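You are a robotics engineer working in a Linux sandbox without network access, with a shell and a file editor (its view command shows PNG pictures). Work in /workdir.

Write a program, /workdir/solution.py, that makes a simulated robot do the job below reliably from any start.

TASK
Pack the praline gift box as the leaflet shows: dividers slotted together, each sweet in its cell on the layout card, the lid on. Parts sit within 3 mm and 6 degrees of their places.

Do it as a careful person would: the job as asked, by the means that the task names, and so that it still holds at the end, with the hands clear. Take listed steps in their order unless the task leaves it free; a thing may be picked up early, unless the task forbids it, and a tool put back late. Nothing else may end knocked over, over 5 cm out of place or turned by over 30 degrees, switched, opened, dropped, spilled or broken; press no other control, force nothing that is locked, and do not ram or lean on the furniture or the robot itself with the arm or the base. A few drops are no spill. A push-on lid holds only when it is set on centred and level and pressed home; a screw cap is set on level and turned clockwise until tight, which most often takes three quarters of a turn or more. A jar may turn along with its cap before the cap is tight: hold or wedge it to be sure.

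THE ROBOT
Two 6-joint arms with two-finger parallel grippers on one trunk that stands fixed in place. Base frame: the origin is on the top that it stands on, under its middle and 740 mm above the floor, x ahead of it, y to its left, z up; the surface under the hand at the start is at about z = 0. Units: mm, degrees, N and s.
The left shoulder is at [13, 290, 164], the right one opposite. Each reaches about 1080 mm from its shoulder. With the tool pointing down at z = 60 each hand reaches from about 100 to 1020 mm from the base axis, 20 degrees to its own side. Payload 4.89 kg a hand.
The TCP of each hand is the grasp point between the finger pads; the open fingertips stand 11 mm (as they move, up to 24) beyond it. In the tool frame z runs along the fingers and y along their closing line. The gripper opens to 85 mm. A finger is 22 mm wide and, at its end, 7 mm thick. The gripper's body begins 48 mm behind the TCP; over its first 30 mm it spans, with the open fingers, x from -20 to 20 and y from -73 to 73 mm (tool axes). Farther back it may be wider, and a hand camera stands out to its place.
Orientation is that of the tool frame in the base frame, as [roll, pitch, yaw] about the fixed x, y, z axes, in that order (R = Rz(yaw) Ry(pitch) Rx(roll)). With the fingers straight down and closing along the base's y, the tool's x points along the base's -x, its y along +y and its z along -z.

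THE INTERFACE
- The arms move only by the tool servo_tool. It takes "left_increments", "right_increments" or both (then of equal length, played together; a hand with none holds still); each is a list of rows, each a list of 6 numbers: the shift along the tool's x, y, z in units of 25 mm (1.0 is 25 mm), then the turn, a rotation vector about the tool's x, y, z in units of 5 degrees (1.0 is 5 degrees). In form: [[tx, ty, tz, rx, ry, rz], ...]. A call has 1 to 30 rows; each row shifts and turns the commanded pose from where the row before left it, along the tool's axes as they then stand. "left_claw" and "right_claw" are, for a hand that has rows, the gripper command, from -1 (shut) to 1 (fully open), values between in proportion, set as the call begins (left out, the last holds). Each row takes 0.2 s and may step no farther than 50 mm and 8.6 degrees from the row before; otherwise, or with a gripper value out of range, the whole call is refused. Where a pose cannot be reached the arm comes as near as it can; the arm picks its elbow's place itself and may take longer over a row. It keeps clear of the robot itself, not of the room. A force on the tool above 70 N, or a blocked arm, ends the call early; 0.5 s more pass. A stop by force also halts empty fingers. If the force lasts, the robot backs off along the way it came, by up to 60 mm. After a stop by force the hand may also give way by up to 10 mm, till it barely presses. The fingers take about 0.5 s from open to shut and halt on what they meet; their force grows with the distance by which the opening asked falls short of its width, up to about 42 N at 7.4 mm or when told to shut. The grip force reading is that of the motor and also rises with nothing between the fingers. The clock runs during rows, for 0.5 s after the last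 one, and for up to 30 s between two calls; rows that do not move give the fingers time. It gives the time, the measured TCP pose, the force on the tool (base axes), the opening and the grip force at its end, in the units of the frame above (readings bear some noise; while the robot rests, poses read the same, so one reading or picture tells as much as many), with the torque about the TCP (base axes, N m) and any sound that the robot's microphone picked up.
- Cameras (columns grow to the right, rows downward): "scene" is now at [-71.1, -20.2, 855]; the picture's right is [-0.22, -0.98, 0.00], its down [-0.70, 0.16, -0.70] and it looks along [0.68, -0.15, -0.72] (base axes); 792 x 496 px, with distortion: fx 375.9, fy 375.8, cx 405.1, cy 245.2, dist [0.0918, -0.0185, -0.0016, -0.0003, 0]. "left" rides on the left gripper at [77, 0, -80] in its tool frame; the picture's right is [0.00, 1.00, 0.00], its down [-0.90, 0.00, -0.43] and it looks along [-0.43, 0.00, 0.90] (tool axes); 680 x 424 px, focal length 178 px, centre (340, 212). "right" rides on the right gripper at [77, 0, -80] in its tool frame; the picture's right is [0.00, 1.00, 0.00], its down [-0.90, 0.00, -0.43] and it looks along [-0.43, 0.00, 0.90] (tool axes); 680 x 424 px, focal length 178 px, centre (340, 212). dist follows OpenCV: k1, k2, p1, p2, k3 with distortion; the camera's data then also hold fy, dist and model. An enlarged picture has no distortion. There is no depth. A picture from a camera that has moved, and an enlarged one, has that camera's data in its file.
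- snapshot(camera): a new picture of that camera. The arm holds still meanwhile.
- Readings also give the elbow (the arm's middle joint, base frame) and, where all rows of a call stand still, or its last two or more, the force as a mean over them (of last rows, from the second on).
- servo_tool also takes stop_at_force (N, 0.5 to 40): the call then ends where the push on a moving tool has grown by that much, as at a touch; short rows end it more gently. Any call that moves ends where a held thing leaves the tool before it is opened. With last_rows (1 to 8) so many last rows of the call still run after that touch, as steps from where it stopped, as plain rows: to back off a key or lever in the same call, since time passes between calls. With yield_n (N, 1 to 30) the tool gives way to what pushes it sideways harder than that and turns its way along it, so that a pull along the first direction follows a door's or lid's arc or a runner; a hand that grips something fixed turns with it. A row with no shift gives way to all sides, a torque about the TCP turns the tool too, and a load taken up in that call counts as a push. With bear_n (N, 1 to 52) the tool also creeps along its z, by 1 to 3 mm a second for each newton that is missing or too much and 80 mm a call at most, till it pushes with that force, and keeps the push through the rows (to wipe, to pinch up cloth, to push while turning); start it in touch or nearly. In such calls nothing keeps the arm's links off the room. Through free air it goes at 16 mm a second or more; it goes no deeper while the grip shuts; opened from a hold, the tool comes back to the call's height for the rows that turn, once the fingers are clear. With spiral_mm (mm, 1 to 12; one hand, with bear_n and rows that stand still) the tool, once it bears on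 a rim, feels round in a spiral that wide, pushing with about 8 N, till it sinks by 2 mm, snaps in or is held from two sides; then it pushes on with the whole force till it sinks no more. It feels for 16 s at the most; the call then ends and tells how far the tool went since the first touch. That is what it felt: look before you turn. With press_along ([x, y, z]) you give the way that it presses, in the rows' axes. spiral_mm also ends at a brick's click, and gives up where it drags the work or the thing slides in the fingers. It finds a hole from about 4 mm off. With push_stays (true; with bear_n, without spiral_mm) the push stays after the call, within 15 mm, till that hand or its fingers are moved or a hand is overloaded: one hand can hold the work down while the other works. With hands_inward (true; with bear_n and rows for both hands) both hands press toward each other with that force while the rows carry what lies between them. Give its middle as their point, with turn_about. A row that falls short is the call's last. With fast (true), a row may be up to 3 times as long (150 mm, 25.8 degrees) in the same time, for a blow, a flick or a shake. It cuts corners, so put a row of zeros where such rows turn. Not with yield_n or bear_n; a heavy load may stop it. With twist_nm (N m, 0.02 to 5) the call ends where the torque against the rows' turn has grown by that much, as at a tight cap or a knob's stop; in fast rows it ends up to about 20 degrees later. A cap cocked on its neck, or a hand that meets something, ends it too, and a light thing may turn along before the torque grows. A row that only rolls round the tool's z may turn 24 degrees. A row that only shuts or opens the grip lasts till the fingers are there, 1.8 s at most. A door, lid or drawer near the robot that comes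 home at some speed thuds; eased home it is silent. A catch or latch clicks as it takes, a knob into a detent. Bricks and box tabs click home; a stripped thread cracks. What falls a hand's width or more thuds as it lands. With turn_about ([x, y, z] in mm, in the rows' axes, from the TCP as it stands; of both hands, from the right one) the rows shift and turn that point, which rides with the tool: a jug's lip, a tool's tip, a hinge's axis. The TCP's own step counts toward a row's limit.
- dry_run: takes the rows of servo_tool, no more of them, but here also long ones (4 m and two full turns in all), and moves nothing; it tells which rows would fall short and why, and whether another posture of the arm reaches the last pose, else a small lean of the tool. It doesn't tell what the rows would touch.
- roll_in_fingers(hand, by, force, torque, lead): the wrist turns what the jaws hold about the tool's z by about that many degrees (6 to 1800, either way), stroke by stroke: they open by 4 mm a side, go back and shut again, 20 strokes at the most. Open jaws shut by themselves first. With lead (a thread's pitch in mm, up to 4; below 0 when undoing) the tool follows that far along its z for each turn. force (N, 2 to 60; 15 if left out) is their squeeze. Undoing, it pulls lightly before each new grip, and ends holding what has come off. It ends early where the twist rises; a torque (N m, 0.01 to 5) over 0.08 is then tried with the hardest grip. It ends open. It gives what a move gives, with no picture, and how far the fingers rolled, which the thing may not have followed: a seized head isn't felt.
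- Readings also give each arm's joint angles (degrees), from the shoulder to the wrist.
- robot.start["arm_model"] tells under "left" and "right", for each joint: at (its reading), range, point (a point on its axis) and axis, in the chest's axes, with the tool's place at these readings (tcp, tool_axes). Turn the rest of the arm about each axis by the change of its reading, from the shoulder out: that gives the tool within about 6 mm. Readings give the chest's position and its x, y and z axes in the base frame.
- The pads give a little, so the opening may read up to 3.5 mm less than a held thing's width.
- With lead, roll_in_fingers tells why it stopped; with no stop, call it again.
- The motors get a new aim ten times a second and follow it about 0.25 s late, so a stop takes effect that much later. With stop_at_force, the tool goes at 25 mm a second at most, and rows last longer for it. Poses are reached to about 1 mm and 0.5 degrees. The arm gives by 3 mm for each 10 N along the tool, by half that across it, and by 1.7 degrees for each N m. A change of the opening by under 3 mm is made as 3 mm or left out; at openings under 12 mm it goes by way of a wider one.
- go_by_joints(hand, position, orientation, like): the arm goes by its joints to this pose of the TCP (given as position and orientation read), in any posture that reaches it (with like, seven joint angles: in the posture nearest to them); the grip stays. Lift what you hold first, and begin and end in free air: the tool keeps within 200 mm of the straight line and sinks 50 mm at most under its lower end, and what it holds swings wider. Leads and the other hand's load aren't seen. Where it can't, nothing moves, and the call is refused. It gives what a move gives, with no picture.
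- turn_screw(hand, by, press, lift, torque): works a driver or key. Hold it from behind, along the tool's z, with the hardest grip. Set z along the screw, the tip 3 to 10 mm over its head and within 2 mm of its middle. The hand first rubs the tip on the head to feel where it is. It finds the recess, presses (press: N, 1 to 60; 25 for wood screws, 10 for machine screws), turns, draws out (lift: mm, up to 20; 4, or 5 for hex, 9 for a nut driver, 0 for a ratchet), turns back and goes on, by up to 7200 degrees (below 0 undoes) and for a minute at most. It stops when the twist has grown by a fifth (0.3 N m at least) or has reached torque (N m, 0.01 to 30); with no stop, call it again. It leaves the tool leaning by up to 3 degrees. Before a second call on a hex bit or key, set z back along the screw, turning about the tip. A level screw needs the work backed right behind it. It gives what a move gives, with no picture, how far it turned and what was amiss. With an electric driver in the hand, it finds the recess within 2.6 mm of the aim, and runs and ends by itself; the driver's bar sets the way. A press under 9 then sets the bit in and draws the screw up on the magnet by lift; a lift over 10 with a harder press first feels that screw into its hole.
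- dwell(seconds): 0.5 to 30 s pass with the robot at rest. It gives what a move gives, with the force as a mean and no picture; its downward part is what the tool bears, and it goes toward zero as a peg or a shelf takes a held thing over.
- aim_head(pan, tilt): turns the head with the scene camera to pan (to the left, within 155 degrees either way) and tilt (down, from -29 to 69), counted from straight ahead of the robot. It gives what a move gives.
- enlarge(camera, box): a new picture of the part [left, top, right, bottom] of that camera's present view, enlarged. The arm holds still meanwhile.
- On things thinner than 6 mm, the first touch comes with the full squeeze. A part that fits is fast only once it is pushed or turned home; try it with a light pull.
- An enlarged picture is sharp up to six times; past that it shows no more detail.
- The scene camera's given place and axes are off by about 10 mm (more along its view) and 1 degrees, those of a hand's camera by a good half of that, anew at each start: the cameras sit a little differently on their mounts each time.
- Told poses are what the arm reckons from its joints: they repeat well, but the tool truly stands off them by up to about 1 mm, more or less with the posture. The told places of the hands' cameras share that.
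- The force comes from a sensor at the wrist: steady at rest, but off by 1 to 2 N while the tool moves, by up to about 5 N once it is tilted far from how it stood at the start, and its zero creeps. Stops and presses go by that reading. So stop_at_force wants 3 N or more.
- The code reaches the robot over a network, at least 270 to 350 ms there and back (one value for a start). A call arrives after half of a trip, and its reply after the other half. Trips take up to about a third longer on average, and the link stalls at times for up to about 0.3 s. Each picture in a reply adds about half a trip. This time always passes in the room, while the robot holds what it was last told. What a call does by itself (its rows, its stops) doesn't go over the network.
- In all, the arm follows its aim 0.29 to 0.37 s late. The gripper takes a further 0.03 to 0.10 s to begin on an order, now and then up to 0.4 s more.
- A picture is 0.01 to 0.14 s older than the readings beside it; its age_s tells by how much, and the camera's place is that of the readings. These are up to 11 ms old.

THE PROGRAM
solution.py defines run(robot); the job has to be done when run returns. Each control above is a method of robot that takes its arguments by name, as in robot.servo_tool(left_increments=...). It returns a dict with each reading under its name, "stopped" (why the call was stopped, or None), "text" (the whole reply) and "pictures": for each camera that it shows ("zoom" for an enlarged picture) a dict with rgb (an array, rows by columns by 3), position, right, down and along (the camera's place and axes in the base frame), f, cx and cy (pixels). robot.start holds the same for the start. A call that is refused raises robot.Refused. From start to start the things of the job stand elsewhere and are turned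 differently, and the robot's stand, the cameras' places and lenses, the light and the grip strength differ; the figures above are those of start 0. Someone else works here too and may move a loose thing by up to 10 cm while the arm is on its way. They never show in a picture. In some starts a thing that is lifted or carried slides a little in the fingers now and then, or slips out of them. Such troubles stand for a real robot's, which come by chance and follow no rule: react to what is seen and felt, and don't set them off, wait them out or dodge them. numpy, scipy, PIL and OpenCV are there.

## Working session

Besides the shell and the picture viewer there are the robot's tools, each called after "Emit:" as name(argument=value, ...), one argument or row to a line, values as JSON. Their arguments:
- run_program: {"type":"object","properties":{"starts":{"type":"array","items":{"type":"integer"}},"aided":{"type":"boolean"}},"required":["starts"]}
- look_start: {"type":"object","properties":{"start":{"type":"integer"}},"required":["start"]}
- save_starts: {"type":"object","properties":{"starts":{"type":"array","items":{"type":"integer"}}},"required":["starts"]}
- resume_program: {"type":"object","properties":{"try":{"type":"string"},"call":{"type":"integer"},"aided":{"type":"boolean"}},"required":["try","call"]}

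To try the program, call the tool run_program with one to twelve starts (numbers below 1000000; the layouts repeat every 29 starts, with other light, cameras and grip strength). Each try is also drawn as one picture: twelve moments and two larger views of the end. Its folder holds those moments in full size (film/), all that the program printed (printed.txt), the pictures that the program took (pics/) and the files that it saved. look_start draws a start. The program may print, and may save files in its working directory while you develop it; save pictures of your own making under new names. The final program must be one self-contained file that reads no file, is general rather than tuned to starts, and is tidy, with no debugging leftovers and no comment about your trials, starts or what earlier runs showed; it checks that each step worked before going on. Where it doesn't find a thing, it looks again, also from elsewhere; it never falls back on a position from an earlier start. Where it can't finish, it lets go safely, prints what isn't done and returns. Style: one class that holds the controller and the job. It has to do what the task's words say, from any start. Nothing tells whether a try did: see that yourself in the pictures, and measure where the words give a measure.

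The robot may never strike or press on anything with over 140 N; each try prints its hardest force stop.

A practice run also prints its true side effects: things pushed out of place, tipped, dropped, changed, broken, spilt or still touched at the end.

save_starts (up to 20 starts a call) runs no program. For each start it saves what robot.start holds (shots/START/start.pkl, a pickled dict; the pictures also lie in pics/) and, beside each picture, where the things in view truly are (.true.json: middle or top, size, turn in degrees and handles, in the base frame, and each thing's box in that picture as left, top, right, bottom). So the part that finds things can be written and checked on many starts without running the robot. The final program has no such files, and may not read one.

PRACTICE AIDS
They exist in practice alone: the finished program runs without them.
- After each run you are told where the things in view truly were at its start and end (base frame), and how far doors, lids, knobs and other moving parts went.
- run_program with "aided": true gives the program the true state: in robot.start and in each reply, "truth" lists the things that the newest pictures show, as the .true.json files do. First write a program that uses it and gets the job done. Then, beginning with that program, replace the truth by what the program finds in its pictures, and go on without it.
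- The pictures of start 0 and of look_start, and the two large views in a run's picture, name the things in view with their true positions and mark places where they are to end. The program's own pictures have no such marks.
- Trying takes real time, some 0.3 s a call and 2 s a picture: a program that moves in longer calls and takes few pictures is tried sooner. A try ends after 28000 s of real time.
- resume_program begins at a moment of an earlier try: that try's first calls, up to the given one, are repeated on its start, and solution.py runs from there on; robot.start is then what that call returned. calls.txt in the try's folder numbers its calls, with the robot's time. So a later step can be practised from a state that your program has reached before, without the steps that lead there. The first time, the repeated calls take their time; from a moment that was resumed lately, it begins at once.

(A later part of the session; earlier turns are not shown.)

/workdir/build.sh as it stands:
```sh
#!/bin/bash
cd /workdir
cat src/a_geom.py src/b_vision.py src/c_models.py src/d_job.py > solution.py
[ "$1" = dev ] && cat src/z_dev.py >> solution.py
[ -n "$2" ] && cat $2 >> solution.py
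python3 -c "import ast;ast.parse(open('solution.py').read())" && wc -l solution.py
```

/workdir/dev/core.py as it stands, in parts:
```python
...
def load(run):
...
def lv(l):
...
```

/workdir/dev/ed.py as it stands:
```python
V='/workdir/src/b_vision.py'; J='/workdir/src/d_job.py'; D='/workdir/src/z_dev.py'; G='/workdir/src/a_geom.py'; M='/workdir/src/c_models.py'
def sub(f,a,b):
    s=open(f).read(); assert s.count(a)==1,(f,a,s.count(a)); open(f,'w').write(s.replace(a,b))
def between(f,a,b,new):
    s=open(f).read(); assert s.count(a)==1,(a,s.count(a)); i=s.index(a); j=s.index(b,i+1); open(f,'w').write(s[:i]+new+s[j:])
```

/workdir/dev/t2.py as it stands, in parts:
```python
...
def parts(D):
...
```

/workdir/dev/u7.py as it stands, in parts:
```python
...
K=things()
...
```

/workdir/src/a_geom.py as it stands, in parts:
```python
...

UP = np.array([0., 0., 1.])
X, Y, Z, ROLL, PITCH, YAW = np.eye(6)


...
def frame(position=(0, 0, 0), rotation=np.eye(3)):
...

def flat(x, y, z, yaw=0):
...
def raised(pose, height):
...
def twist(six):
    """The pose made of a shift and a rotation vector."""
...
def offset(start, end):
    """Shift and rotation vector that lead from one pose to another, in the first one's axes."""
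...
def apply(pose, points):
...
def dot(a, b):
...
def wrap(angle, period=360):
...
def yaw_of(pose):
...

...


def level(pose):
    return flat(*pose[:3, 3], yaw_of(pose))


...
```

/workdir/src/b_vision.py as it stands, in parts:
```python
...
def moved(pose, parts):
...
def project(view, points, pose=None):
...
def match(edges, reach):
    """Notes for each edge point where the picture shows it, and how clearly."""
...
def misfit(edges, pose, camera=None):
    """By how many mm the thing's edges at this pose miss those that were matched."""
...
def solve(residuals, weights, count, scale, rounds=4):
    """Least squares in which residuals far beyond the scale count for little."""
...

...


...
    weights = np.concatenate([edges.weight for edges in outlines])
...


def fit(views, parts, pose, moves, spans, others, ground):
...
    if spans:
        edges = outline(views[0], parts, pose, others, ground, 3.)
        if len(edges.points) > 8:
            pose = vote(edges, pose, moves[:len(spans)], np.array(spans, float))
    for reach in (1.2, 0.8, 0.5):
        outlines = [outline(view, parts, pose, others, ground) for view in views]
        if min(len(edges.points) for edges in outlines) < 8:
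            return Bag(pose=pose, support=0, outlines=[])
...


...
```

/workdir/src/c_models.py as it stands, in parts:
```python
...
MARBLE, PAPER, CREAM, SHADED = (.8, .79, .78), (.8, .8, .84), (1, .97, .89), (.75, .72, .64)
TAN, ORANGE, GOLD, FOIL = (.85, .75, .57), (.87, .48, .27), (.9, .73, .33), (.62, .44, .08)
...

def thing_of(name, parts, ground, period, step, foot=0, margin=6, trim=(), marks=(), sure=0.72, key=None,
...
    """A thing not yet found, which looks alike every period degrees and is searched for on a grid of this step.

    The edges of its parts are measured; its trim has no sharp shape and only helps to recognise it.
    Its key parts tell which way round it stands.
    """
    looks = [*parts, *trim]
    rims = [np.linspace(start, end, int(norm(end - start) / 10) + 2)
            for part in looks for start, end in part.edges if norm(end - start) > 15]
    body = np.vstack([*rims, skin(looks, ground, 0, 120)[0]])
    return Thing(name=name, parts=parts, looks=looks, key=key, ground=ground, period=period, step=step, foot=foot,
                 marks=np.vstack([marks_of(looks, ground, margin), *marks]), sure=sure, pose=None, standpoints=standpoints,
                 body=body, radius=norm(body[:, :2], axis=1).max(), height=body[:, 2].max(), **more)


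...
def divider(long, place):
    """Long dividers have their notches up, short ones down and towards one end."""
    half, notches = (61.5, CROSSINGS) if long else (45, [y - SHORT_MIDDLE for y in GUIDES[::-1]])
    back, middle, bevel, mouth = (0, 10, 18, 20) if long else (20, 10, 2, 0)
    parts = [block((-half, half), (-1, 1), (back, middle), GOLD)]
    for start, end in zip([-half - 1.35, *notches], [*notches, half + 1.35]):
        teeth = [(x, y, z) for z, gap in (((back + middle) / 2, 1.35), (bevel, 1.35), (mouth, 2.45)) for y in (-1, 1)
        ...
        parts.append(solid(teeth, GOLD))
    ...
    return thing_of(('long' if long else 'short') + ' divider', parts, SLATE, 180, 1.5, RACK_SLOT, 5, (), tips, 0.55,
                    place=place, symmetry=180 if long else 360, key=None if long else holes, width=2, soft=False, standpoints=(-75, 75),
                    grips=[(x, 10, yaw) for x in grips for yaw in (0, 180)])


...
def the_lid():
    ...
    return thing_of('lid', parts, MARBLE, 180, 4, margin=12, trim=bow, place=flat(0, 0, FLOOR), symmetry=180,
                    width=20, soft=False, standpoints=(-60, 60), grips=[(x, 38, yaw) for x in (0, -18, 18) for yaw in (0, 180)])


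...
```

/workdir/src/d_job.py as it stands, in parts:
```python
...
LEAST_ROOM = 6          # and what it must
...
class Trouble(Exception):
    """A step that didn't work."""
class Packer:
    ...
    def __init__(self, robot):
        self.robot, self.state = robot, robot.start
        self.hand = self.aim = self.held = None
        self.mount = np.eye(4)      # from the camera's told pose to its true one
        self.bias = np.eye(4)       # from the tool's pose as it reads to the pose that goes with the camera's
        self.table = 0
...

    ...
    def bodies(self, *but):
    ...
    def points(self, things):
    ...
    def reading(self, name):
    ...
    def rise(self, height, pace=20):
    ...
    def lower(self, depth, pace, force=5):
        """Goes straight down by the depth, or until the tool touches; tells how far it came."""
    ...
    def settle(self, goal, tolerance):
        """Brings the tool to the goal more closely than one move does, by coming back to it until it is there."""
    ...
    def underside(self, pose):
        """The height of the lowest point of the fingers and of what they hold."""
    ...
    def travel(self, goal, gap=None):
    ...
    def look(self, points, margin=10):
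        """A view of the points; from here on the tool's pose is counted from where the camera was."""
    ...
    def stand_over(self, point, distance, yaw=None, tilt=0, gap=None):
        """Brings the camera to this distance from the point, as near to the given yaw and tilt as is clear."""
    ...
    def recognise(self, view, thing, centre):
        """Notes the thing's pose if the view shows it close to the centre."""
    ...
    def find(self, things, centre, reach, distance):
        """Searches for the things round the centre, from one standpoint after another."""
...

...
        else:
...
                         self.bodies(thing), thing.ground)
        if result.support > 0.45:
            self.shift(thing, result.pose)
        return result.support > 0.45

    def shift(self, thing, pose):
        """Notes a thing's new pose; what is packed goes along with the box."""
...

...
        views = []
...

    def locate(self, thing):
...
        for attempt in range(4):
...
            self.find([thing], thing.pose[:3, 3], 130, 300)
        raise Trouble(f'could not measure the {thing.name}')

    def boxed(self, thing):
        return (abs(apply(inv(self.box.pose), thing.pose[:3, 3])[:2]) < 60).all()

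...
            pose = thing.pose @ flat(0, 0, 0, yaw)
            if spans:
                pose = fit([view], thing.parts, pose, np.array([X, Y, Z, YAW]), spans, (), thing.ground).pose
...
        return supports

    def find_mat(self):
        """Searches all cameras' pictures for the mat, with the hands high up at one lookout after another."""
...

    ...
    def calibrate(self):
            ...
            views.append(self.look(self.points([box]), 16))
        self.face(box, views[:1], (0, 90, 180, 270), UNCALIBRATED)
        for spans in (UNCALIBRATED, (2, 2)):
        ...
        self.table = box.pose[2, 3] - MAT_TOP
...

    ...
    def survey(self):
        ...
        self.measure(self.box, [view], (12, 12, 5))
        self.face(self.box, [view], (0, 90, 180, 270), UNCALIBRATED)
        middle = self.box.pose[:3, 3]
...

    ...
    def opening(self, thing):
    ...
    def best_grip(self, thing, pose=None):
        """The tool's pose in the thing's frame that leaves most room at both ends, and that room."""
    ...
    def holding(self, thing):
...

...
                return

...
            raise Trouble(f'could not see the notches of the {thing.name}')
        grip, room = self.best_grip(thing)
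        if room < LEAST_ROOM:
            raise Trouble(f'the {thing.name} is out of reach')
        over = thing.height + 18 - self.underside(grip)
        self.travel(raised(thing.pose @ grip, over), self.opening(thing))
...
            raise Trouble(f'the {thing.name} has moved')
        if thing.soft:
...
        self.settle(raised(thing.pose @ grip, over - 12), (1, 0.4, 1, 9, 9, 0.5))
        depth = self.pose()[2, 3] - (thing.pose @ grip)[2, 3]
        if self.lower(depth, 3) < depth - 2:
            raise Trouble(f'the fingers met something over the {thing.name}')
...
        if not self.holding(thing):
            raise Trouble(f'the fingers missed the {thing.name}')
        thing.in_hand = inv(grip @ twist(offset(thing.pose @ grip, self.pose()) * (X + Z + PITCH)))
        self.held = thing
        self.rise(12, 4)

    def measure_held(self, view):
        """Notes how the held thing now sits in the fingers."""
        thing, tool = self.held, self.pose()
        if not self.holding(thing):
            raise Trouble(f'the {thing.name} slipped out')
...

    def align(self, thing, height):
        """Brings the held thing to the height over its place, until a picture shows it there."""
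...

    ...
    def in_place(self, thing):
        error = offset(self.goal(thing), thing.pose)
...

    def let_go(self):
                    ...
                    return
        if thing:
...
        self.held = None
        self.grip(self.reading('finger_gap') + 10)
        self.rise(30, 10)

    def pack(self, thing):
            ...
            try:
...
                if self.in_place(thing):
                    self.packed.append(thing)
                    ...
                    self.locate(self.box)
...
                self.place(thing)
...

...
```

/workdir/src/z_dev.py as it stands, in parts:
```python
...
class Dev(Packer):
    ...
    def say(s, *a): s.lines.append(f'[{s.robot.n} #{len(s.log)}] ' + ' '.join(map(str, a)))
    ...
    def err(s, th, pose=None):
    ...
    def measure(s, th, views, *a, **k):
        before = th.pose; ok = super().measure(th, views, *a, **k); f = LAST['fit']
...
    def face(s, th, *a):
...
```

View /workdir/dev/b.png

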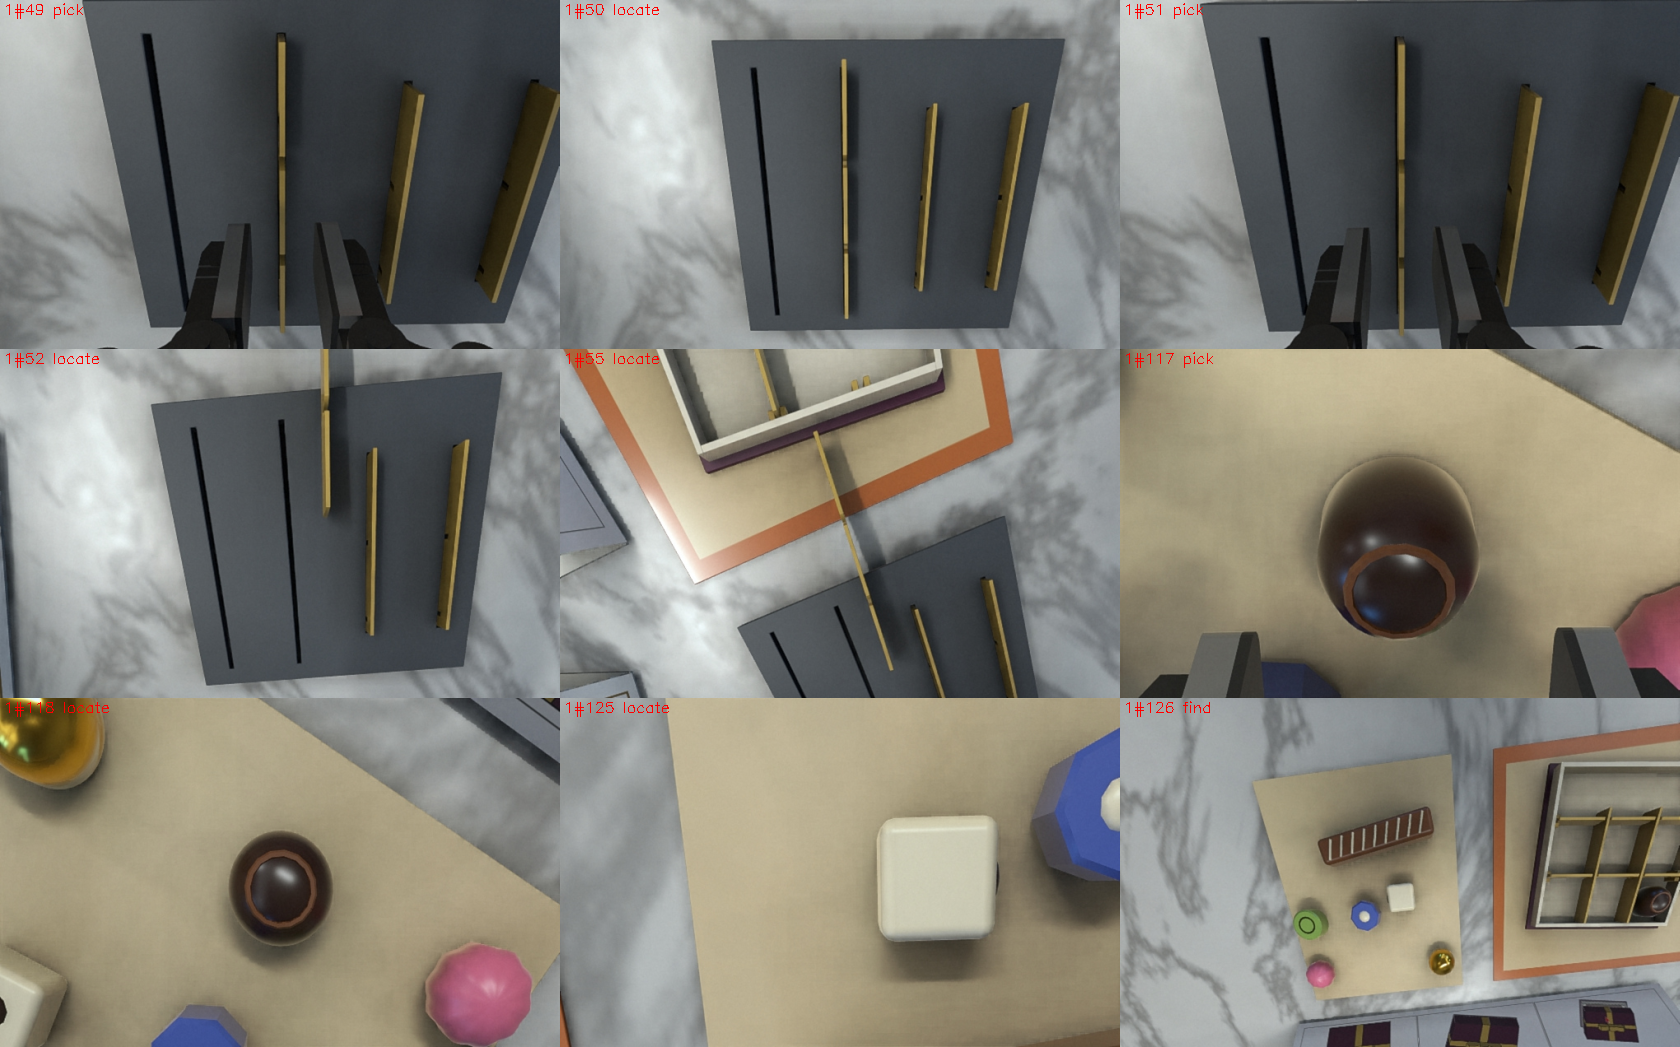

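View /workdir/dev/a.png

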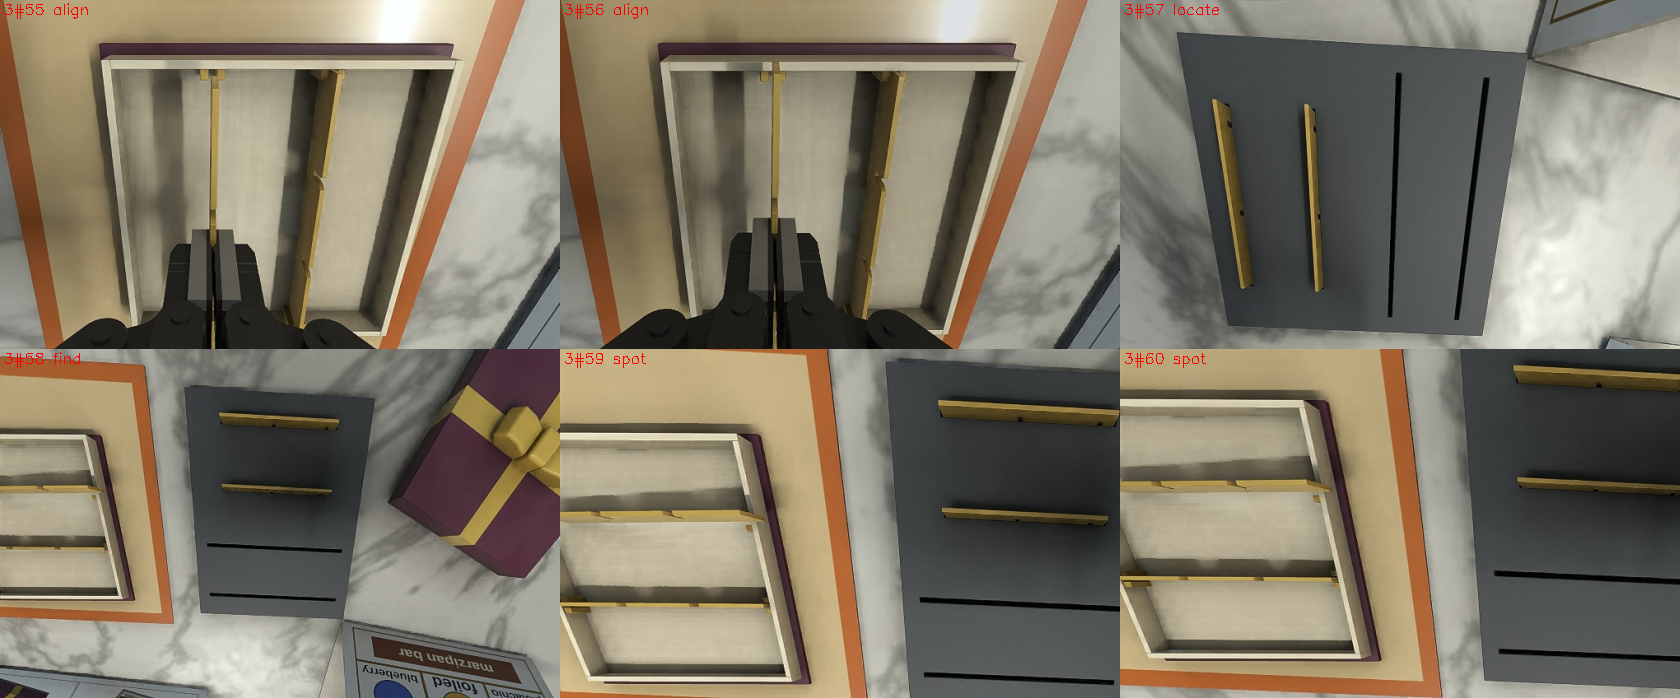

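```bash
cd /workdir
cat > dev/p1.py <<'E'
from ed import *
between(V,'def fit(views','    if spans:','''def support_of(edges, pose):
    """The share of the edges that the picture shows, of those across the thing or those along it, whichever is less."""
    error = misfit(edges, pose)
    shown = (edges.weight > 0.3) & (abs(error) < 0.3 + 0.7 / edges.scale)
    telling = [(misfit(edges, pose @ frame(step)) - error) ** 2 + 1e-6 for step in np.eye(3)[:2]]
    return min(np.average(shown, weights=weights) for weights in telling)


def adjust(outlines, pose, moves, scale):
    """The pose, reached by the given moves, that brings the edges closest to where they were matched."""
    weights = np.concatenate([edges.weight for edges in outlines])
    steps = solve(lambda x: np.concatenate([misfit(edges, pose @ twist(x @ moves)) for edges in outlines]),
                  weights, len(moves), scale)
    return pose @ twist(steps @ moves)


def fit(views, parts, pose, moves, spans, others, ground):
    """Fits a thing's edges to the views by the given moves, after a vote over the spans of the first ones."""
''')
s=open(V).read(); i=s.index("        weights = np.concatenate([match(edges, reach)")
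open(V,'w').write(s[:i]+'''        pose = adjust([match(edges, reach) for edges in outlines], pose, moves, reach)
    return Bag(pose=pose, support=np.mean([support_of(edges, pose) for edges in outlines]), outlines=outlines)


def triangulate(views, parts, pose, spans, others, ground):
    """Fits a thing that may stand at any height and slant: to each view by itself, and then to all."""
    singles = [fit([view], parts, pose, np.array([X, Y, YAW, PITCH, Z]), spans, others, ground) for view in views]
    outlines = [edges for single in singles for edges in single.outlines]
    if len(outlines) < len(views):
        return Bag(pose=pose, support=0)
    for scale in (20, 2):
        pose = adjust(outlines, pose, np.eye(6), scale)
    return fit(views, parts, pose, np.eye(6), None, others, ground)
''')
sub(G,"UP = np.array([0., 0., 1.])\n","UP = np.array([0., 0., 1.])\nX, Y, Z, ROLL, PITCH, YAW = np.eye(6)\n")
sub(J,"X, Y, Z, ROLL, PITCH, YAW = np.eye(6)\n","")
sub(G,"def level(pose):","def slant(pose):\n    return np.degrees(np.arccos(np.clip(pose[2, 2], -1, 1)))\n\n\ndef level(pose):")

between(J,'    def measure(self, thing','    def shift(self','''    def measure(self, thing, views, spans=(9, 9, 4), moves=(X, Y, YAW)):
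        """Fits the thing's pose to one view by the moves, or freely to several; tells whether they bear it out."""
        if len(views) > 1:
            result = triangulate(views, thing.parts, thing.pose, spans, self.bodies(thing), thing.ground)
        else:
            moves = np.array(moves[:3 if thing.period > 1 else 2])
            result = fit(views, thing.parts, thing.pose, moves, spans and spans[:len(moves)],
                         self.bodies(thing), thing.ground)
        if result.support > 0.45:
            self.shift(thing, result.pose)
        return result.support > 0.45

''')
between(J,'    def locate(self','    def boxed(self','''    def inspect(self, thing, spin=0):
        """Views of the thing: one from straight above, or one from either side of it."""
        views = []
        for aside in thing.standpoints:
            yaw = yaw_of(self.aim) + wrap(yaw_of(thing.pose) - yaw_of(self.aim), 180) * (aside != 0)
            self.stand_over(apply(level(thing.pose), (0, aside, thing.height / 2)), 160 + 0.7 * thing.radius,
                            yaw + spin, gap=None if self.held else 50)
            views.append(self.look(self.points([self.box if self.boxed(thing) else thing]), 20))
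        return views

    def locate(self, thing):
        """Measures the thing, and searches for it if it is no longer where it was."""
        for attempt in range(4):
            views = self.inspect(thing, 60 * attempt)
            if self.boxed(thing) and thing is not self.box:
                self.measure(self.box, views[:1], (3, 3, 2))
            if self.boxed(thing) or self.recognise(views[0], thing, thing.pose[:3, 3]):
                if self.measure(thing, views):
                    return views
            self.find([thing], thing.pose[:3, 3], 130, 300)
        raise Trouble(f'could not measure the {thing.name}')

''')
between(J,'    def face(self','    def find_mat(self','''    def face(self, thing, views, yaws, spans=None):
        """Turns a thing's pose by that one of the yaws at which the views show its key parts."""
        supports = np.zeros(len(yaws))
        for (k, yaw), view in product(enumerate(yaws), views):
            pose = thing.pose @ flat(0, 0, 0, yaw)
            if spans:
                pose = fit([view], thing.parts, pose, np.array([X, Y, Z, YAW]), spans, (), thing.ground).pose
            supports[k] += fit([view], thing.key, pose, np.array([X, Y]), None, [(thing.parts, pose)], GOLD).support
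        thing.pose = thing.pose @ flat(0, 0, 0, yaws[supports.argmax()])
        return supports

''')
sub(J,"self.face(box, views[0], (0","self.face(box, views[:1], (0")
sub(J,"self.face(self.box, view, (0","self.face(self.box, [view], (0")
sub(J,"        return self.measure(box, views, None)","        return all(self.measure(box, [view], None) for view in views[::-1])")
between(J,'    def pick(self','    def align(self','''    def squeeze(self, thing):
        """Shuts the fingers on the thing; on a sweet, just as far as it takes to hold it."""
        if not thing.soft:
            return self.grip(0)
        for gap in thing.width - np.array([2.5, 3.3, 4.1, 4.9, 5.7]):
            self.grip(thing.width + 4)
            self.grip(gap)
            if self.reading('grip_force') > 3.5:
                return

    def pick(self, thing, views):
        if thing.key and self.face(thing, views, (0, 180)).max() < 0.4:
            raise Trouble(f'could not see the notches of the {thing.name}')
        grip, room = self.best_grip(thing)
        if room < LEAST_ROOM:
            raise Trouble(f'the {thing.name} is out of reach')
        over = thing.height + 18 - self.underside(grip)
        self.travel(raised(thing.pose @ grip, over), self.opening(thing))
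        before = thing.pose
        if not self.measure(thing, [self.look(self.points([thing]))], None):
            raise Trouble(f'the {thing.name} has moved')
        if thing.soft:
            across = (before @ grip)[:3, 1]
            thing.pose[:3, 3] = before[:3, 3] + across * dot(across, (thing.pose - before)[:3, 3])
        self.settle(raised(thing.pose @ grip, over - 12), (1, 0.4, 1, 9, 9, 0.5))
        depth = self.pose()[2, 3] - (thing.pose @ grip)[2, 3]
        if self.lower(depth, 3) < depth - 2:
            raise Trouble(f'the fingers met something over the {thing.name}')
        self.squeeze(thing)
        if not self.holding(thing):
            raise Trouble(f'the fingers missed the {thing.name}')
        thing.in_hand = inv(grip @ twist(offset(thing.pose @ grip, self.pose()) * (X + Z + PITCH)))
        self.held = thing
        self.rise(12, 4)

    def measure_held(self, view):
        """Notes how the held thing now sits in the fingers."""
        thing, tool = self.held, self.pose()
        if not self.holding(thing):
            raise Trouble(f'the {thing.name} slipped out')
        moves, spans = (np.eye(6), (5, 1.5)) if thing is self.lid else (Y[None], None)
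        result = fit([view], moved(thing.in_hand, thing.parts), tool, moves, spans, self.bodies(thing), CREAM)
        if result.support > 0.45:
            thing.in_hand = inv(tool) @ result.pose @ thing.in_hand

''')
sub(J,"return norm(error[:3]) < 2.4 and abs(error[5]) < 4.5","return norm(error[:3]) < 2.5 and abs(error[5]) < 4.5 and slant(thing.pose) < 4")
sub(J,"view = self.locate(thing)\n","views = self.locate(thing)\n")
sub(J,"self.pick(thing, view)","self.pick(thing, views)")
sub(J,"""        self.held = None
        self.grip(self.reading('finger_gap') + 10)
""","""        if thing:
            thing.pose = level(self.pose() @ thing.in_hand)
            thing.pose[2, 3] = self.table + thing.foot
        self.held = None
        self.grip(self.reading('finger_gap') + 10)
""")
sub(M,"key=None, **more):","key=None,\n             standpoints=(0,), **more):")
sub(M,"sure=sure, pose=None,","sure=sure, pose=None, standpoints=standpoints,")
sub(M,"width=2, soft=False,","width=2, soft=False, standpoints=(-75, 75),")
sub(M,"width=20, soft=False,","width=20, soft=False, standpoints=(-60, 60),")

sub(D,"""        s.say('measure', th.name, len(views), ok, f'{f.support:.2f}', 'moved', offset(before, f.pose)[[0, 1, 2, 5]].round(1), s.err(th, f.pose)); return ok""",
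"""        s.say('measure', th.name, len(views), ok, f'{f.support:.2f}', 'moved', offset(before, f.pose)[[0, 1, 2, 5]].round(1), s.err(th, f.pose), f'slant {slant(f.pose):.1f}' if len(views) > 1 else ''); return ok""")
E
cd dev && python3 p1.py && sed -i '/^X,Y,Z,ROLL/d' u7.py && cd .. && ./build.sh dev
```

```text
1288 solution.py
```

```bash
cd /workdir/dev && cat > u9.py <<'E'
from u7 import *
for run in ('025_start1','025_start3','025_start6'):
    L=load(run); out=[]
    for i,l in enumerate(L):
        if l['tag']=='find_notches' or (l['tag']=='pick' and 'long' in l['cur']):
            vs=[lv(l),lv(L[i-1])]; P=l['poses']; k=K[l['cur']]
            idx=[j for j,(n,p) in enumerate(P) if n==k.name]; j=min(idx,key=lambda j:norm(project(vs[0],P[j][1][:3,3])-vs[0].size/2))
            others=[(K[n].looks,p) for m,(n,p) in enumerate(P) if m!=j]
            f=triangulate(vs,k.parts,P[j][1],(9,9,4),others,k.ground)
            g=fit(vs[:1],k.parts,P[j][1],np.array([X,Y,YAW]),None,others,k.ground)
            b=fit(vs[:1],k.parts,P[j][1]@flat(4,0,0),np.array([X,Y,YAW]),None,others,k.ground)
            print(run,i+1,l['tag'],f'{f.support:.2f}',offset(P[j][1],f.pose).round(1),f'flat {g.support:.2f}',offset(P[j][1],g.pose)[[0,1,5]].round(1),f'off4 {b.support:.2f}')
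        if l['tag'] in('align','calibrate') or l['tag']=='locate' and l['stack'][-2]=='locate':
            v=lv(l); P=l['poses']; k=K['box']; bp=[p for n,p in P if n=='box'][0]
            others=[(K[n].looks,p) for m,(n,p) in enumerate(P) if n!='box']
            if l['tag']!='calibrate' and len(out)<14: out.append(round(fit([v],k.parts,bp,np.array([X,Y,YAW]),(3,3,2),others,k.ground).support,2))
    print('box',np.array(out))
E
python3 u9.py
```

```text
025_start1 43 pick 0.76 [-0.1  0.5  0.   1.2 -0.4 -0. ] flat 0.99 [-0.4  0.2  0. ] off4 0.12
025_start1 49 pick 0.99 [-0.1  0.3 -0.4  0.6 -0.2 -0. ] flat 1.00 [0.  0.3 0. ] off4 0.12
025_start1 51 pick 0.60 [-0.3  1.4 -2.2  3.6 -0.8  0. ] flat 0.98 [-0.1  0.5 -0.1] off4 0.12
025_start1 56 pick 0.89 [-2.7 -0.2  7.1 -0.4  9.2  0. ] flat 0.31 [-1.5 -0.2  0.1] off4 0.37
025_start1 74 pick 0.62 [-1.9  0.2  3.1  0.3  3.3 -0.1] flat 0.21 [-0.8  0.3 -0. ] off4 0.20
025_start1 82 find_notches 0.97 [ 0.5  0.3  0.1  0.9 -0.1 -0. ] flat 0.87 [ 0.6 -0.  -0.1] off4 0.06
025_start1 90 find_notches 0.97 [-0.1  0.2  0.1  0.7 -0.1 -0. ] flat 0.90 [-0.2 -0.1 -0. ] off4 0.03
025_start1 93 find_notches 0.95 [-0.1  0.3  0.2  1.1 -0.1 -0. ] flat 0.97 [-0.1 -0.1 -0.1] off4 0.06
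025_start1 111 find_notches 0.93 [0.1 0.  0.1 0.1 0.  0. ] flat 0.87 [ 0.1 -0.1  0. ] off4 0.06
box [0.9  0.94 0.89 0.72 0.96 0.96 0.95 0.94 0.94 0.95 0.94 0.92 0.92 0.92]
025_start3 49 pick 0.86 [ 0.2 -0.2  0.4 -0.5  0.3 -0. ] flat 0.99 [ 0.4 -0.1 -0. ] off4 0.12
025_start3 53 pick 0.74 [-0.3  0.2 -1.1  0.   0.4  0. ] flat 1.00 [0.3 0.3 0.1] off4 0.12
025_start3 69 pick 0.64 [ 0.9 -1.3 10.  -0.3 -6.6 -0.8] flat 0.12 [ 0.5 -0.9  0.1] off4 0.00
025_start3 71 pick 0.58 [ 0.6 -1.   8.5 -0.4 -6.  -0.6] flat 0.14 [-0.4 -1.2 -0.8] off4 0.01
025_start3 140 pick 0.40 [ 0.2 -0.2  5.5 -0.6  2.7 -0.1] flat 0.33 [-0.5 -0.3  0. ] off4 0.33
box [0.91 0.83 0.98 0.96 0.96 0.84 0.81 0.8  0.98 0.96 0.99 0.99 0.98 0.96]
025_start6 38 pick 0.86 [ 0.1  0.5 -0.2  2.  -0.1 -0. ] flat 0.96 [ 0.2 -0.2 -0. ] off4 0.12
025_start6 42 pick 0.87 [-0.1  0.8  0.2  2.2  0.1 -0. ] flat 0.88 [-0.2  0.2  0. ] off4 0.12
025_start6 46 find_notches 0.98 [ 0.2  0.   1.   0.  -0.  -0. ] flat 0.90 [ 0.1 -0.5 -0.1] off4 0.05
025_start6 64 find_notches 1.00 [-0.3  0.4  0.1  1.2  0.1  0. ] flat 0.97 [-0.3 -0.   0. ] off4 0.06
box [0.84 0.7  0.91 0.71 1.   0.98 1.   0.98 1.   1.   1.   1.   1.   0.99]
```

Emit:
run_program(
  starts=[0,1,2,3,4,5],
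  aided=true,
)

```text
start 0: the program ran to its end; ended at 407 s after 192 calls; force stops 0; side effects: pb dark broken; picture: runs/026_start0/film.png
truly, at the start (base frame, mm): gift box middle [755.0, -205.0, 11.0], turned 90.0 degrees; long divider middle [728.0, -415.0, 15.0], turned 90.0 degrees; short divider middle [816.0, -415.0, 15.0], turned 90.0 degrees; long divider middle [684.0, -415.0, 15.0], turned 90.0 degrees; short divider middle [772.0, -415.0, 15.0], turned 90.0 degrees; dark praline middle [691.0, 30.0, 16.0], turned 83.0 degrees; white praline middle [753.0, -21.0, 15.0], turned 103.0 degrees; raspberry praline middle [682.0, 82.0, 16.0], turned 94.0 degrees; pistachio praline middle [754.0, 78.0, 15.0], turned 86.0 degrees; foiled praline middle [697.0, -20.0, 16.0], turned 94.0 degrees; blueberry praline middle [737.0, 30.0, 15.0], turned 93.0 degrees; marzipan bar middle [806.0, 41.0, 15.0], turned 91.0 degrees; ribboned lid middle [762.0, -580.0, 26.0], turned 97.0 degrees; layout card middle [556.0, -572.0, 89.0], turned 67.0 degrees; praline leaflet middle [513.0, -65.0, 133.0], turned 89.0 degrees
truly, at the end (base frame, mm): gift box middle [755.0, -205.0, 11.0], turned 90.0 degrees; long divider middle [779.0, -205.0, 16.0], turned 90.0 degrees; short divider middle [741.0, -185.0, 16.0], turned -180.0 degrees; long divider middle [737.0, -206.0, 16.0], turned 90.0 degrees; short divider middle [742.0, -227.0, 16.0], turned 180.0 degrees; dark praline middle [691.0, 30.0, 16.0], turned 82.0 degrees; white praline middle [774.0, 1.0, 15.0], turned 98.0 degrees; raspberry praline middle [682.0, 82.0, 16.0], turned 94.0 degrees; pistachio praline middle [754.0, 78.0, 15.0], turned 86.0 degrees; foiled praline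 middle [697.0, -20.0, 16.0], turned 94.0 degrees; blueberry praline middle [737.0, 30.0, 15.0], turned 93.0 degrees; marzipan bar middle [806.0, 41.0, 15.0], turned 91.0 degrees; ribboned lid middle [762.0, -580.0, 26.0], turned 97.0 degrees; praline leaflet middle [513.0, -65.0, 133.0], turned 89.0 degrees
Trying again: the fingers missed the dark praline.
Trying again: the dark praline has moved.
Trying again: the dark praline has moved.
Trying again: the dark praline has moved.
Trying again: the dark praline has moved.
Gave up: the dark praline would not go into its place. Not packed: dark praline, white praline, raspberry praline, pistachio praline, foiled praline, blueberry praline, marzipan bar, lid.
calls 192 pics 78 cpu 99 wall 495

start 1: the program ran to its end; ended at 612 s after 261 calls; force stops 0; side effects: pb dark broken; picture: runs/026_start1/film.png
truly, at the start (base frame, mm): gift box middle [761.0, -202.0, 11.0], turned 85.0 degrees; long divider middle [728.0, -415.0, 15.0], turned 90.0 degrees; short divider middle [816.0, -415.0, 15.0], turned 90.0 degrees; long divider middle [684.0, -415.0, 15.0], turned 90.0 degrees; short divider middle [772.0, -415.0, 15.0], turned 90.0 degrees; dark praline middle [686.0, 36.0, 16.0], turned 90.0 degrees; white praline middle [748.0, -18.0, 15.0], turned 90.0 degrees; raspberry praline middle [682.0, 98.0, 16.0], turned 89.0 degrees; pistachio praline middle [733.0, 92.0, 15.0], turned 105.0 degrees; foiled praline middle [681.0, -33.0, 16.0], turned 72.0 degrees; blueberry praline middle [735.0, 37.0, 15.0], turned 93.0 degrees; marzipan bar middle [796.0, 15.0, 15.0], turned 98.0 degrees; ribboned lid middle [790.0, -634.0, 26.0], turned 85.0 degrees; layout card middle [482.0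, -425.0, 89.0], turned 70.0 degrees; praline leaflet middle [530.0, -67.0, 133.0], turned 91.0 degrees
truly, at the end (base frame, mm): gift box middle [761.0, -202.0, 11.0], turned 85.0 degrees; long divider middle [785.0, -204.0, 16.0], turned 85.0 degrees; short divider middle [750.0, -180.0, 16.0], turned 175.0 degrees; long divider middle [743.0, -200.0, 16.0], turned 85.0 degrees; short divider middle [746.0, -221.0, 16.0], turned 175.0 degrees; dark praline middle [686.0, 36.0, 16.0], turned 88.0 degrees; white praline middle [748.0, -18.0, 15.0], turned 90.0 degrees; raspberry praline middle [682.0, 98.0, 16.0], turned 89.0 degrees; pistachio praline middle [733.0, 92.0, 15.0], turned 105.0 degrees; foiled praline middle [681.0, -33.0, 16.0], turned 72.0 degrees; blueberry praline middle [735.0, 37.0, 15.0], turned 93.0 degrees; marzipan bar middle [796.0, 15.0, 15.0], turned 98.0 degrees; ribboned lid middle [790.0, -634.0, 26.0], turned 85.0 degrees; praline leaflet middle [530.0, -67.0, 133.0], turned 91.0 degrees
Trying again: the fingers missed the dark praline.
Trying again: could not measure the dark praline.
Trying again: could not measure the dark praline.
Trying again: the dark praline has moved.
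Trying again: could not measure the dark praline.
Gave up: the dark praline would not go into its place. Not packed: dark praline, white praline, raspberry praline, pistachio praline, foiled praline, blueberry praline, marzipan bar, lid.
calls 261 pics 105 cpu 130 wall 661

start 2: the program ran to its end; ended at 766 s after 356 calls; force stops 0; side effects: none; picture: runs/026_start2/film.png
truly, at the start (base frame, mm): gift box middle [765.0, -201.0, 11.0], turned 91.0 degrees; long divider middle [728.0, -415.0, 15.0], turned 90.0 degrees; short divider middle [816.0, -415.0, 15.0], turned 90.0 degrees; long divider middle [684.0, -415.0, 15.0], turned 90.0 degrees; short divider middle [772.0, -415.0, 15.0], turned 90.0 degrees; dark praline middle [690.0, 24.0, 16.0], turned 88.0 degrees; white praline middle [734.0, -18.0, 15.0], turned 97.0 degrees; raspberry praline middle [761.0, 76.0, 16.0], turned 97.0 degrees; pistachio praline middle [809.0, 103.0, 15.0], turned 90.0 degrees; foiled praline middle [692.0, -29.0, 16.0], turned 90.0 degrees; blueberry praline middle [759.0, 27.0, 15.0], turned 84.0 degrees; marzipan bar middle [809.0, 23.0, 15.0], turned 93.0 degrees; ribboned lid middle [743.0, -599.0, 26.0], turned 81.0 degrees; praline leaflet middle [490.0, -60.0, 133.0], turned 93.0 degrees; layout card middle [559.0, -468.0, 89.0], turned 103.0 degrees
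truly, at the end (base frame, mm): gift box middle [766.0, -201.0, 11.0], turned 90.0 degrees; long divider middle [790.0, -201.0, 16.0], turned 90.0 degrees; short divider middle [752.0, -180.0, 16.0], turned -180.0 degrees; long divider middle [748.0, -201.0, 16.0], turned 90.0 degrees; short divider middle [753.0, -222.0, 16.0], turned -180.0 degrees; dark praline middle [727.0, -243.0, 19.0], turned 90.0 degrees; white praline middle [727.0, -200.0, 18.0], turned 91.0 degrees; raspberry praline middle [726.0, -159.0, 19.0], turned 97.0 degrees; pistachio praline middle [769.0, -243.0, 18.0], turned 88.0 degrees; foiled praline middle [769.0, -201.0, 19.0], turned 83.0 degrees; blueberry praline middle [769.0, -159.0, 18.0], turned 87.0 degrees; marzipan bar middle [810.0, -200.0, 18.0], turned 91.0 degrees; ribboned lid middle [743.0, -599.0, 26.0], turned 81.0 degrees; praline leaflet middle [490.0, -60.0, 133.0], turned 93.0 degrees; layout card middle [559.0, -468.0, 89.0], turned 103.0 degrees
Trying again: the raspberry praline has moved.
Trying again: the foiled praline has moved.
Trying again: the foiled praline has moved.
Trying again: the marzipan bar has moved.
Trying again: the marzipan bar has moved.
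Trying again: the marzipan bar has moved.
Trying again: the marzipan bar has moved.
Gave up: the marzipan bar would not go into its place. Not packed: marzipan bar, lid.
calls 356 pics 129 cpu 148 wall 815

start 3: the program ran to its end; ended at 662 s after 292 calls; force stops 0; side effects: pb dark broken; picture: runs/026_start3/film.png
truly, at the start (base frame, mm): gift box middle [363.0, 52.0, 11.0], turned -88.0 degrees; long divider middle [372.0, 265.0, 15.0], turned -90.0 degrees; short divider middle [284.0, 265.0, 15.0], turned -90.0 degrees; long divider middle [416.0, 265.0, 15.0], turned -90.0 degrees; short divider middle [328.0, 265.0, 15.0], turned -90.0 degrees; dark praline middle [415.0, -176.0, 16.0], turned -90.0 degrees; white praline middle [363.0, -139.0, 15.0], turned -88.0 degrees; raspberry praline middle [413.0, -230.0, 16.0], turned -99.0 degrees; pistachio praline middle [360.0, -242.0, 15.0], turned -65.0 degrees; foiled praline middle [410.0, -110.0, 16.0], turned -89.0 degrees; blueberry praline middle [365.0, -186.0, 15.0], turned -100.0 degrees; marzipan bar middle [300.0, -167.0, 15.0], turned -93.0 degrees; ribboned lid middle [299.0, 455.0, 26.0], turned -115.0 degrees; praline leaflet middle [605.0, -25.0, 133.0], turned -95.0 degrees; layout card middle [520.0, 438.0, 89.0], turned -98.0 degrees
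truly, at the end (base frame, mm): gift box middle [364.0, 52.0, 11.0], turned -88.0 degrees; long divider middle [340.0, 51.0, 16.0], turned -88.0 degrees; short divider middle [378.0, 31.0, 16.0], turned 2.0 degrees; long divider middle [382.0, 52.0, 16.0], turned -88.0 degrees; short divider middle [377.0, 73.0, 16.0], turned 2.0 degrees; dark praline middle [416.0, -177.0, 16.0], turned -90.0 degrees; white praline middle [363.0, -139.0, 15.0], turned -88.0 degrees; raspberry praline middle [413.0, -230.0, 16.0], turned -99.0 degrees; pistachio praline middle [360.0, -242.0, 15.0], turned -65.0 degrees; foiled praline middle [410.0, -110.0, 16.0], turned -89.0 degrees; blueberry praline middle [365.0, -186.0, 15.0], turned -100.0 degrees; marzipan bar middle [300.0, -167.0, 15.0], turned -93.0 degrees; ribboned lid middle [299.0, 455.0, 26.0], turned -115.0 degrees; praline leaflet middle [605.0, -25.0, 133.0], turned -95.0 degrees
Trying again: stopped in row 7 (left hand): the held thing left the tool; the commanded pose is now the measured one.
Trying again: the fingers missed the dark praline.
Trying again: could not measure the dark praline.
Trying again: could not measure the dark praline.
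Trying again: could not measure the dark praline.
Trying again: could not measure the dark praline.
Gave up: the dark praline would not go into its place. Not packed: dark praline, white praline, raspberry praline, pistachio praline, foiled praline, blueberry praline, marzipan bar, lid.
calls 292 pics 126 cpu 161 wall 746

start 4: the program ran to its end; ended at 674 s after 299 calls; force stops 0; side effects: pb white broken; picture: runs/026_start4/film.png
truly, at the start (base frame, mm): gift box middle [748.0, -204.0, 11.0], turned 100.0 degrees; long divider middle [728.0, -415.0, 15.0], turned 90.0 degrees; short divider middle [816.0, -415.0, 15.0], turned 90.0 degrees; long divider middle [684.0, -415.0, 15.0], turned 90.0 degrees; short divider middle [772.0, -415.0, 15.0], turned 90.0 degrees; dark praline middle [692.0, 21.0, 16.0], turned 74.0 degrees; white praline middle [728.0, -25.0, 15.0], turned 96.0 degrees; raspberry praline middle [685.0, 87.0, 16.0], turned 90.0 degrees; pistachio praline middle [733.0, 89.0, 15.0], turned 100.0 degrees; foiled praline middle [682.0, -24.0, 16.0], turned 91.0 degrees; blueberry praline middle [741.0, 40.0, 15.0], turned 89.0 degrees; marzipan bar middle [816.0, 18.0, 15.0], turned 83.0 degrees; ribboned lid middle [758.0, -618.0, 26.0], turned 71.0 degrees; praline leaflet middle [514.0, -52.0, 133.0], turned 89.0 degrees; layout card middle [471.0, -503.0, 89.0], turned 80.0 degrees
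truly, at the end (base frame, mm): gift box middle [748.0, -205.0, 11.0], turned 100.0 degrees; long divider middle [772.0, -200.0, 16.0], turned 100.0 degrees; short divider middle [732.0, -187.0, 16.0], turned -170.0 degrees; long divider middle [731.0, -208.0, 16.0], turned 100.0 degrees; short divider middle [739.0, -228.0, 16.0], turned -170.0 degrees; dark praline middle [718.0, -253.0, 19.0], turned 75.0 degrees; white praline middle [728.0, -23.0, 15.0], turned 96.0 degrees; raspberry praline middle [685.0, 87.0, 16.0], turned 90.0 degrees; pistachio praline middle [733.0, 89.0, 15.0], turned 100.0 degrees; foiled praline middle [682.0, -24.0, 16.0], turned 91.0 degrees; blueberry praline middle [741.0, 40.0, 15.0], turned 89.0 degrees; marzipan bar middle [816.0, 18.0, 15.0], turned 83.0 degrees; ribboned lid middle [758.0, -618.0, 26.0], turned 71.0 degrees; praline leaflet middle [514.0, -52.0, 133.0], turned 89.0 degrees
Trying again: the fingers missed the white praline.
Trying again: could not measure the white praline.
Trying again: the fingers missed the white praline.
Trying again: could not measure the white praline.
Trying again: could not measure the white praline.
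Gave up: the white praline would not go into its place. Not packed: white praline, raspberry praline, pistachio praline, foiled praline, blueberry praline, marzipan bar, lid.
calls 299 pics 118 cpu 142 wall 741

start 5: the program ran to its end; ended at 393 s after 185 calls; force stops 0; side effects: none; picture: runs/026_start5/film.png
truly, at the start (base frame, mm): gift box middle [357.0, 86.0, 11.0], turned -84.0 degrees; long divider middle [372.0, 315.0, 15.0], turned -90.0 degrees; short divider middle [284.0, 315.0, 15.0], turned -90.0 degrees; long divider middle [416.0, 315.0, 15.0], turned -90.0 degrees; short divider middle [328.0, 315.0, 15.0], turned -90.0 degrees; dark praline middle [418.0, -130.0, 16.0], turned -99.0 degrees; white praline middle [354.0, -82.0, 15.0], turned -76.0 degrees; raspberry praline middle [417.0, -191.0, 16.0], turned -94.0 degrees; pistachio praline middle [325.0, -188.0, 15.0], turned -87.0 degrees; foiled praline middle [419.0, -81.0, 16.0], turned -98.0 degrees; blueberry praline middle [322.0, -128.0, 15.0], turned -92.0 degrees; marzipan bar middle [277.0, -149.0, 15.0], turned -90.0 degrees; ribboned lid middle [282.0, 506.0, 26.0], turned -76.0 degrees; praline leaflet middle [615.0, 17.0, 133.0], turned -90.0 degrees; layout card middle [605.0, 427.0, 89.0], turned -106.0 degrees
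truly, at the end (base frame, mm): gift box middle [357.0, 86.0, 11.0], turned -84.0 degrees; long divider middle [334.0, 83.0, 16.0], turned -84.0 degrees; short divider middle [284.0, 315.0, 15.0], turned -90.0 degrees; long divider middle [375.0, 87.0, 16.0], turned -84.0 degrees; short divider middle [369.0, 108.0, 16.0], turned 6.0 degrees; dark praline middle [418.0, -130.0, 16.0], turned -99.0 degrees; white praline middle [354.0, -82.0, 15.0], turned -76.0 degrees; raspberry praline middle [417.0, -191.0, 16.0], turned -94.0 degrees; pistachio praline middle [325.0, -188.0, 15.0], turned -87.0 degrees; foiled praline middle [419.0, -81.0, 16.0], turned -98.0 degrees; blueberry praline middle [322.0, -128.0, 15.0], turned -92.0 degrees; marzipan bar middle [277.0, -149.0, 15.0], turned -90.0 degrees; ribboned lid middle [282.0, 506.0, 26.0], turned -76.0 degrees; layout card middle [605.0, 427.0, 89.0], turned -106.0 degrees
Trying again: the fingers met something over the short divider.
Trying again: the fingers met something over the short divider.
Trying again: the fingers met something over the short divider.
Trying again: the fingers met something over the short divider.
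Trying again: the fingers met something over the short divider.
Gave up: the short divider would not go into its place. Not packed: short divider, dark praline, white praline, raspberry praline, pistachio praline, foiled praline, blueberry praline, marzipan bar, lid.
calls 185 pics 75 cpu 100 wall 483
```

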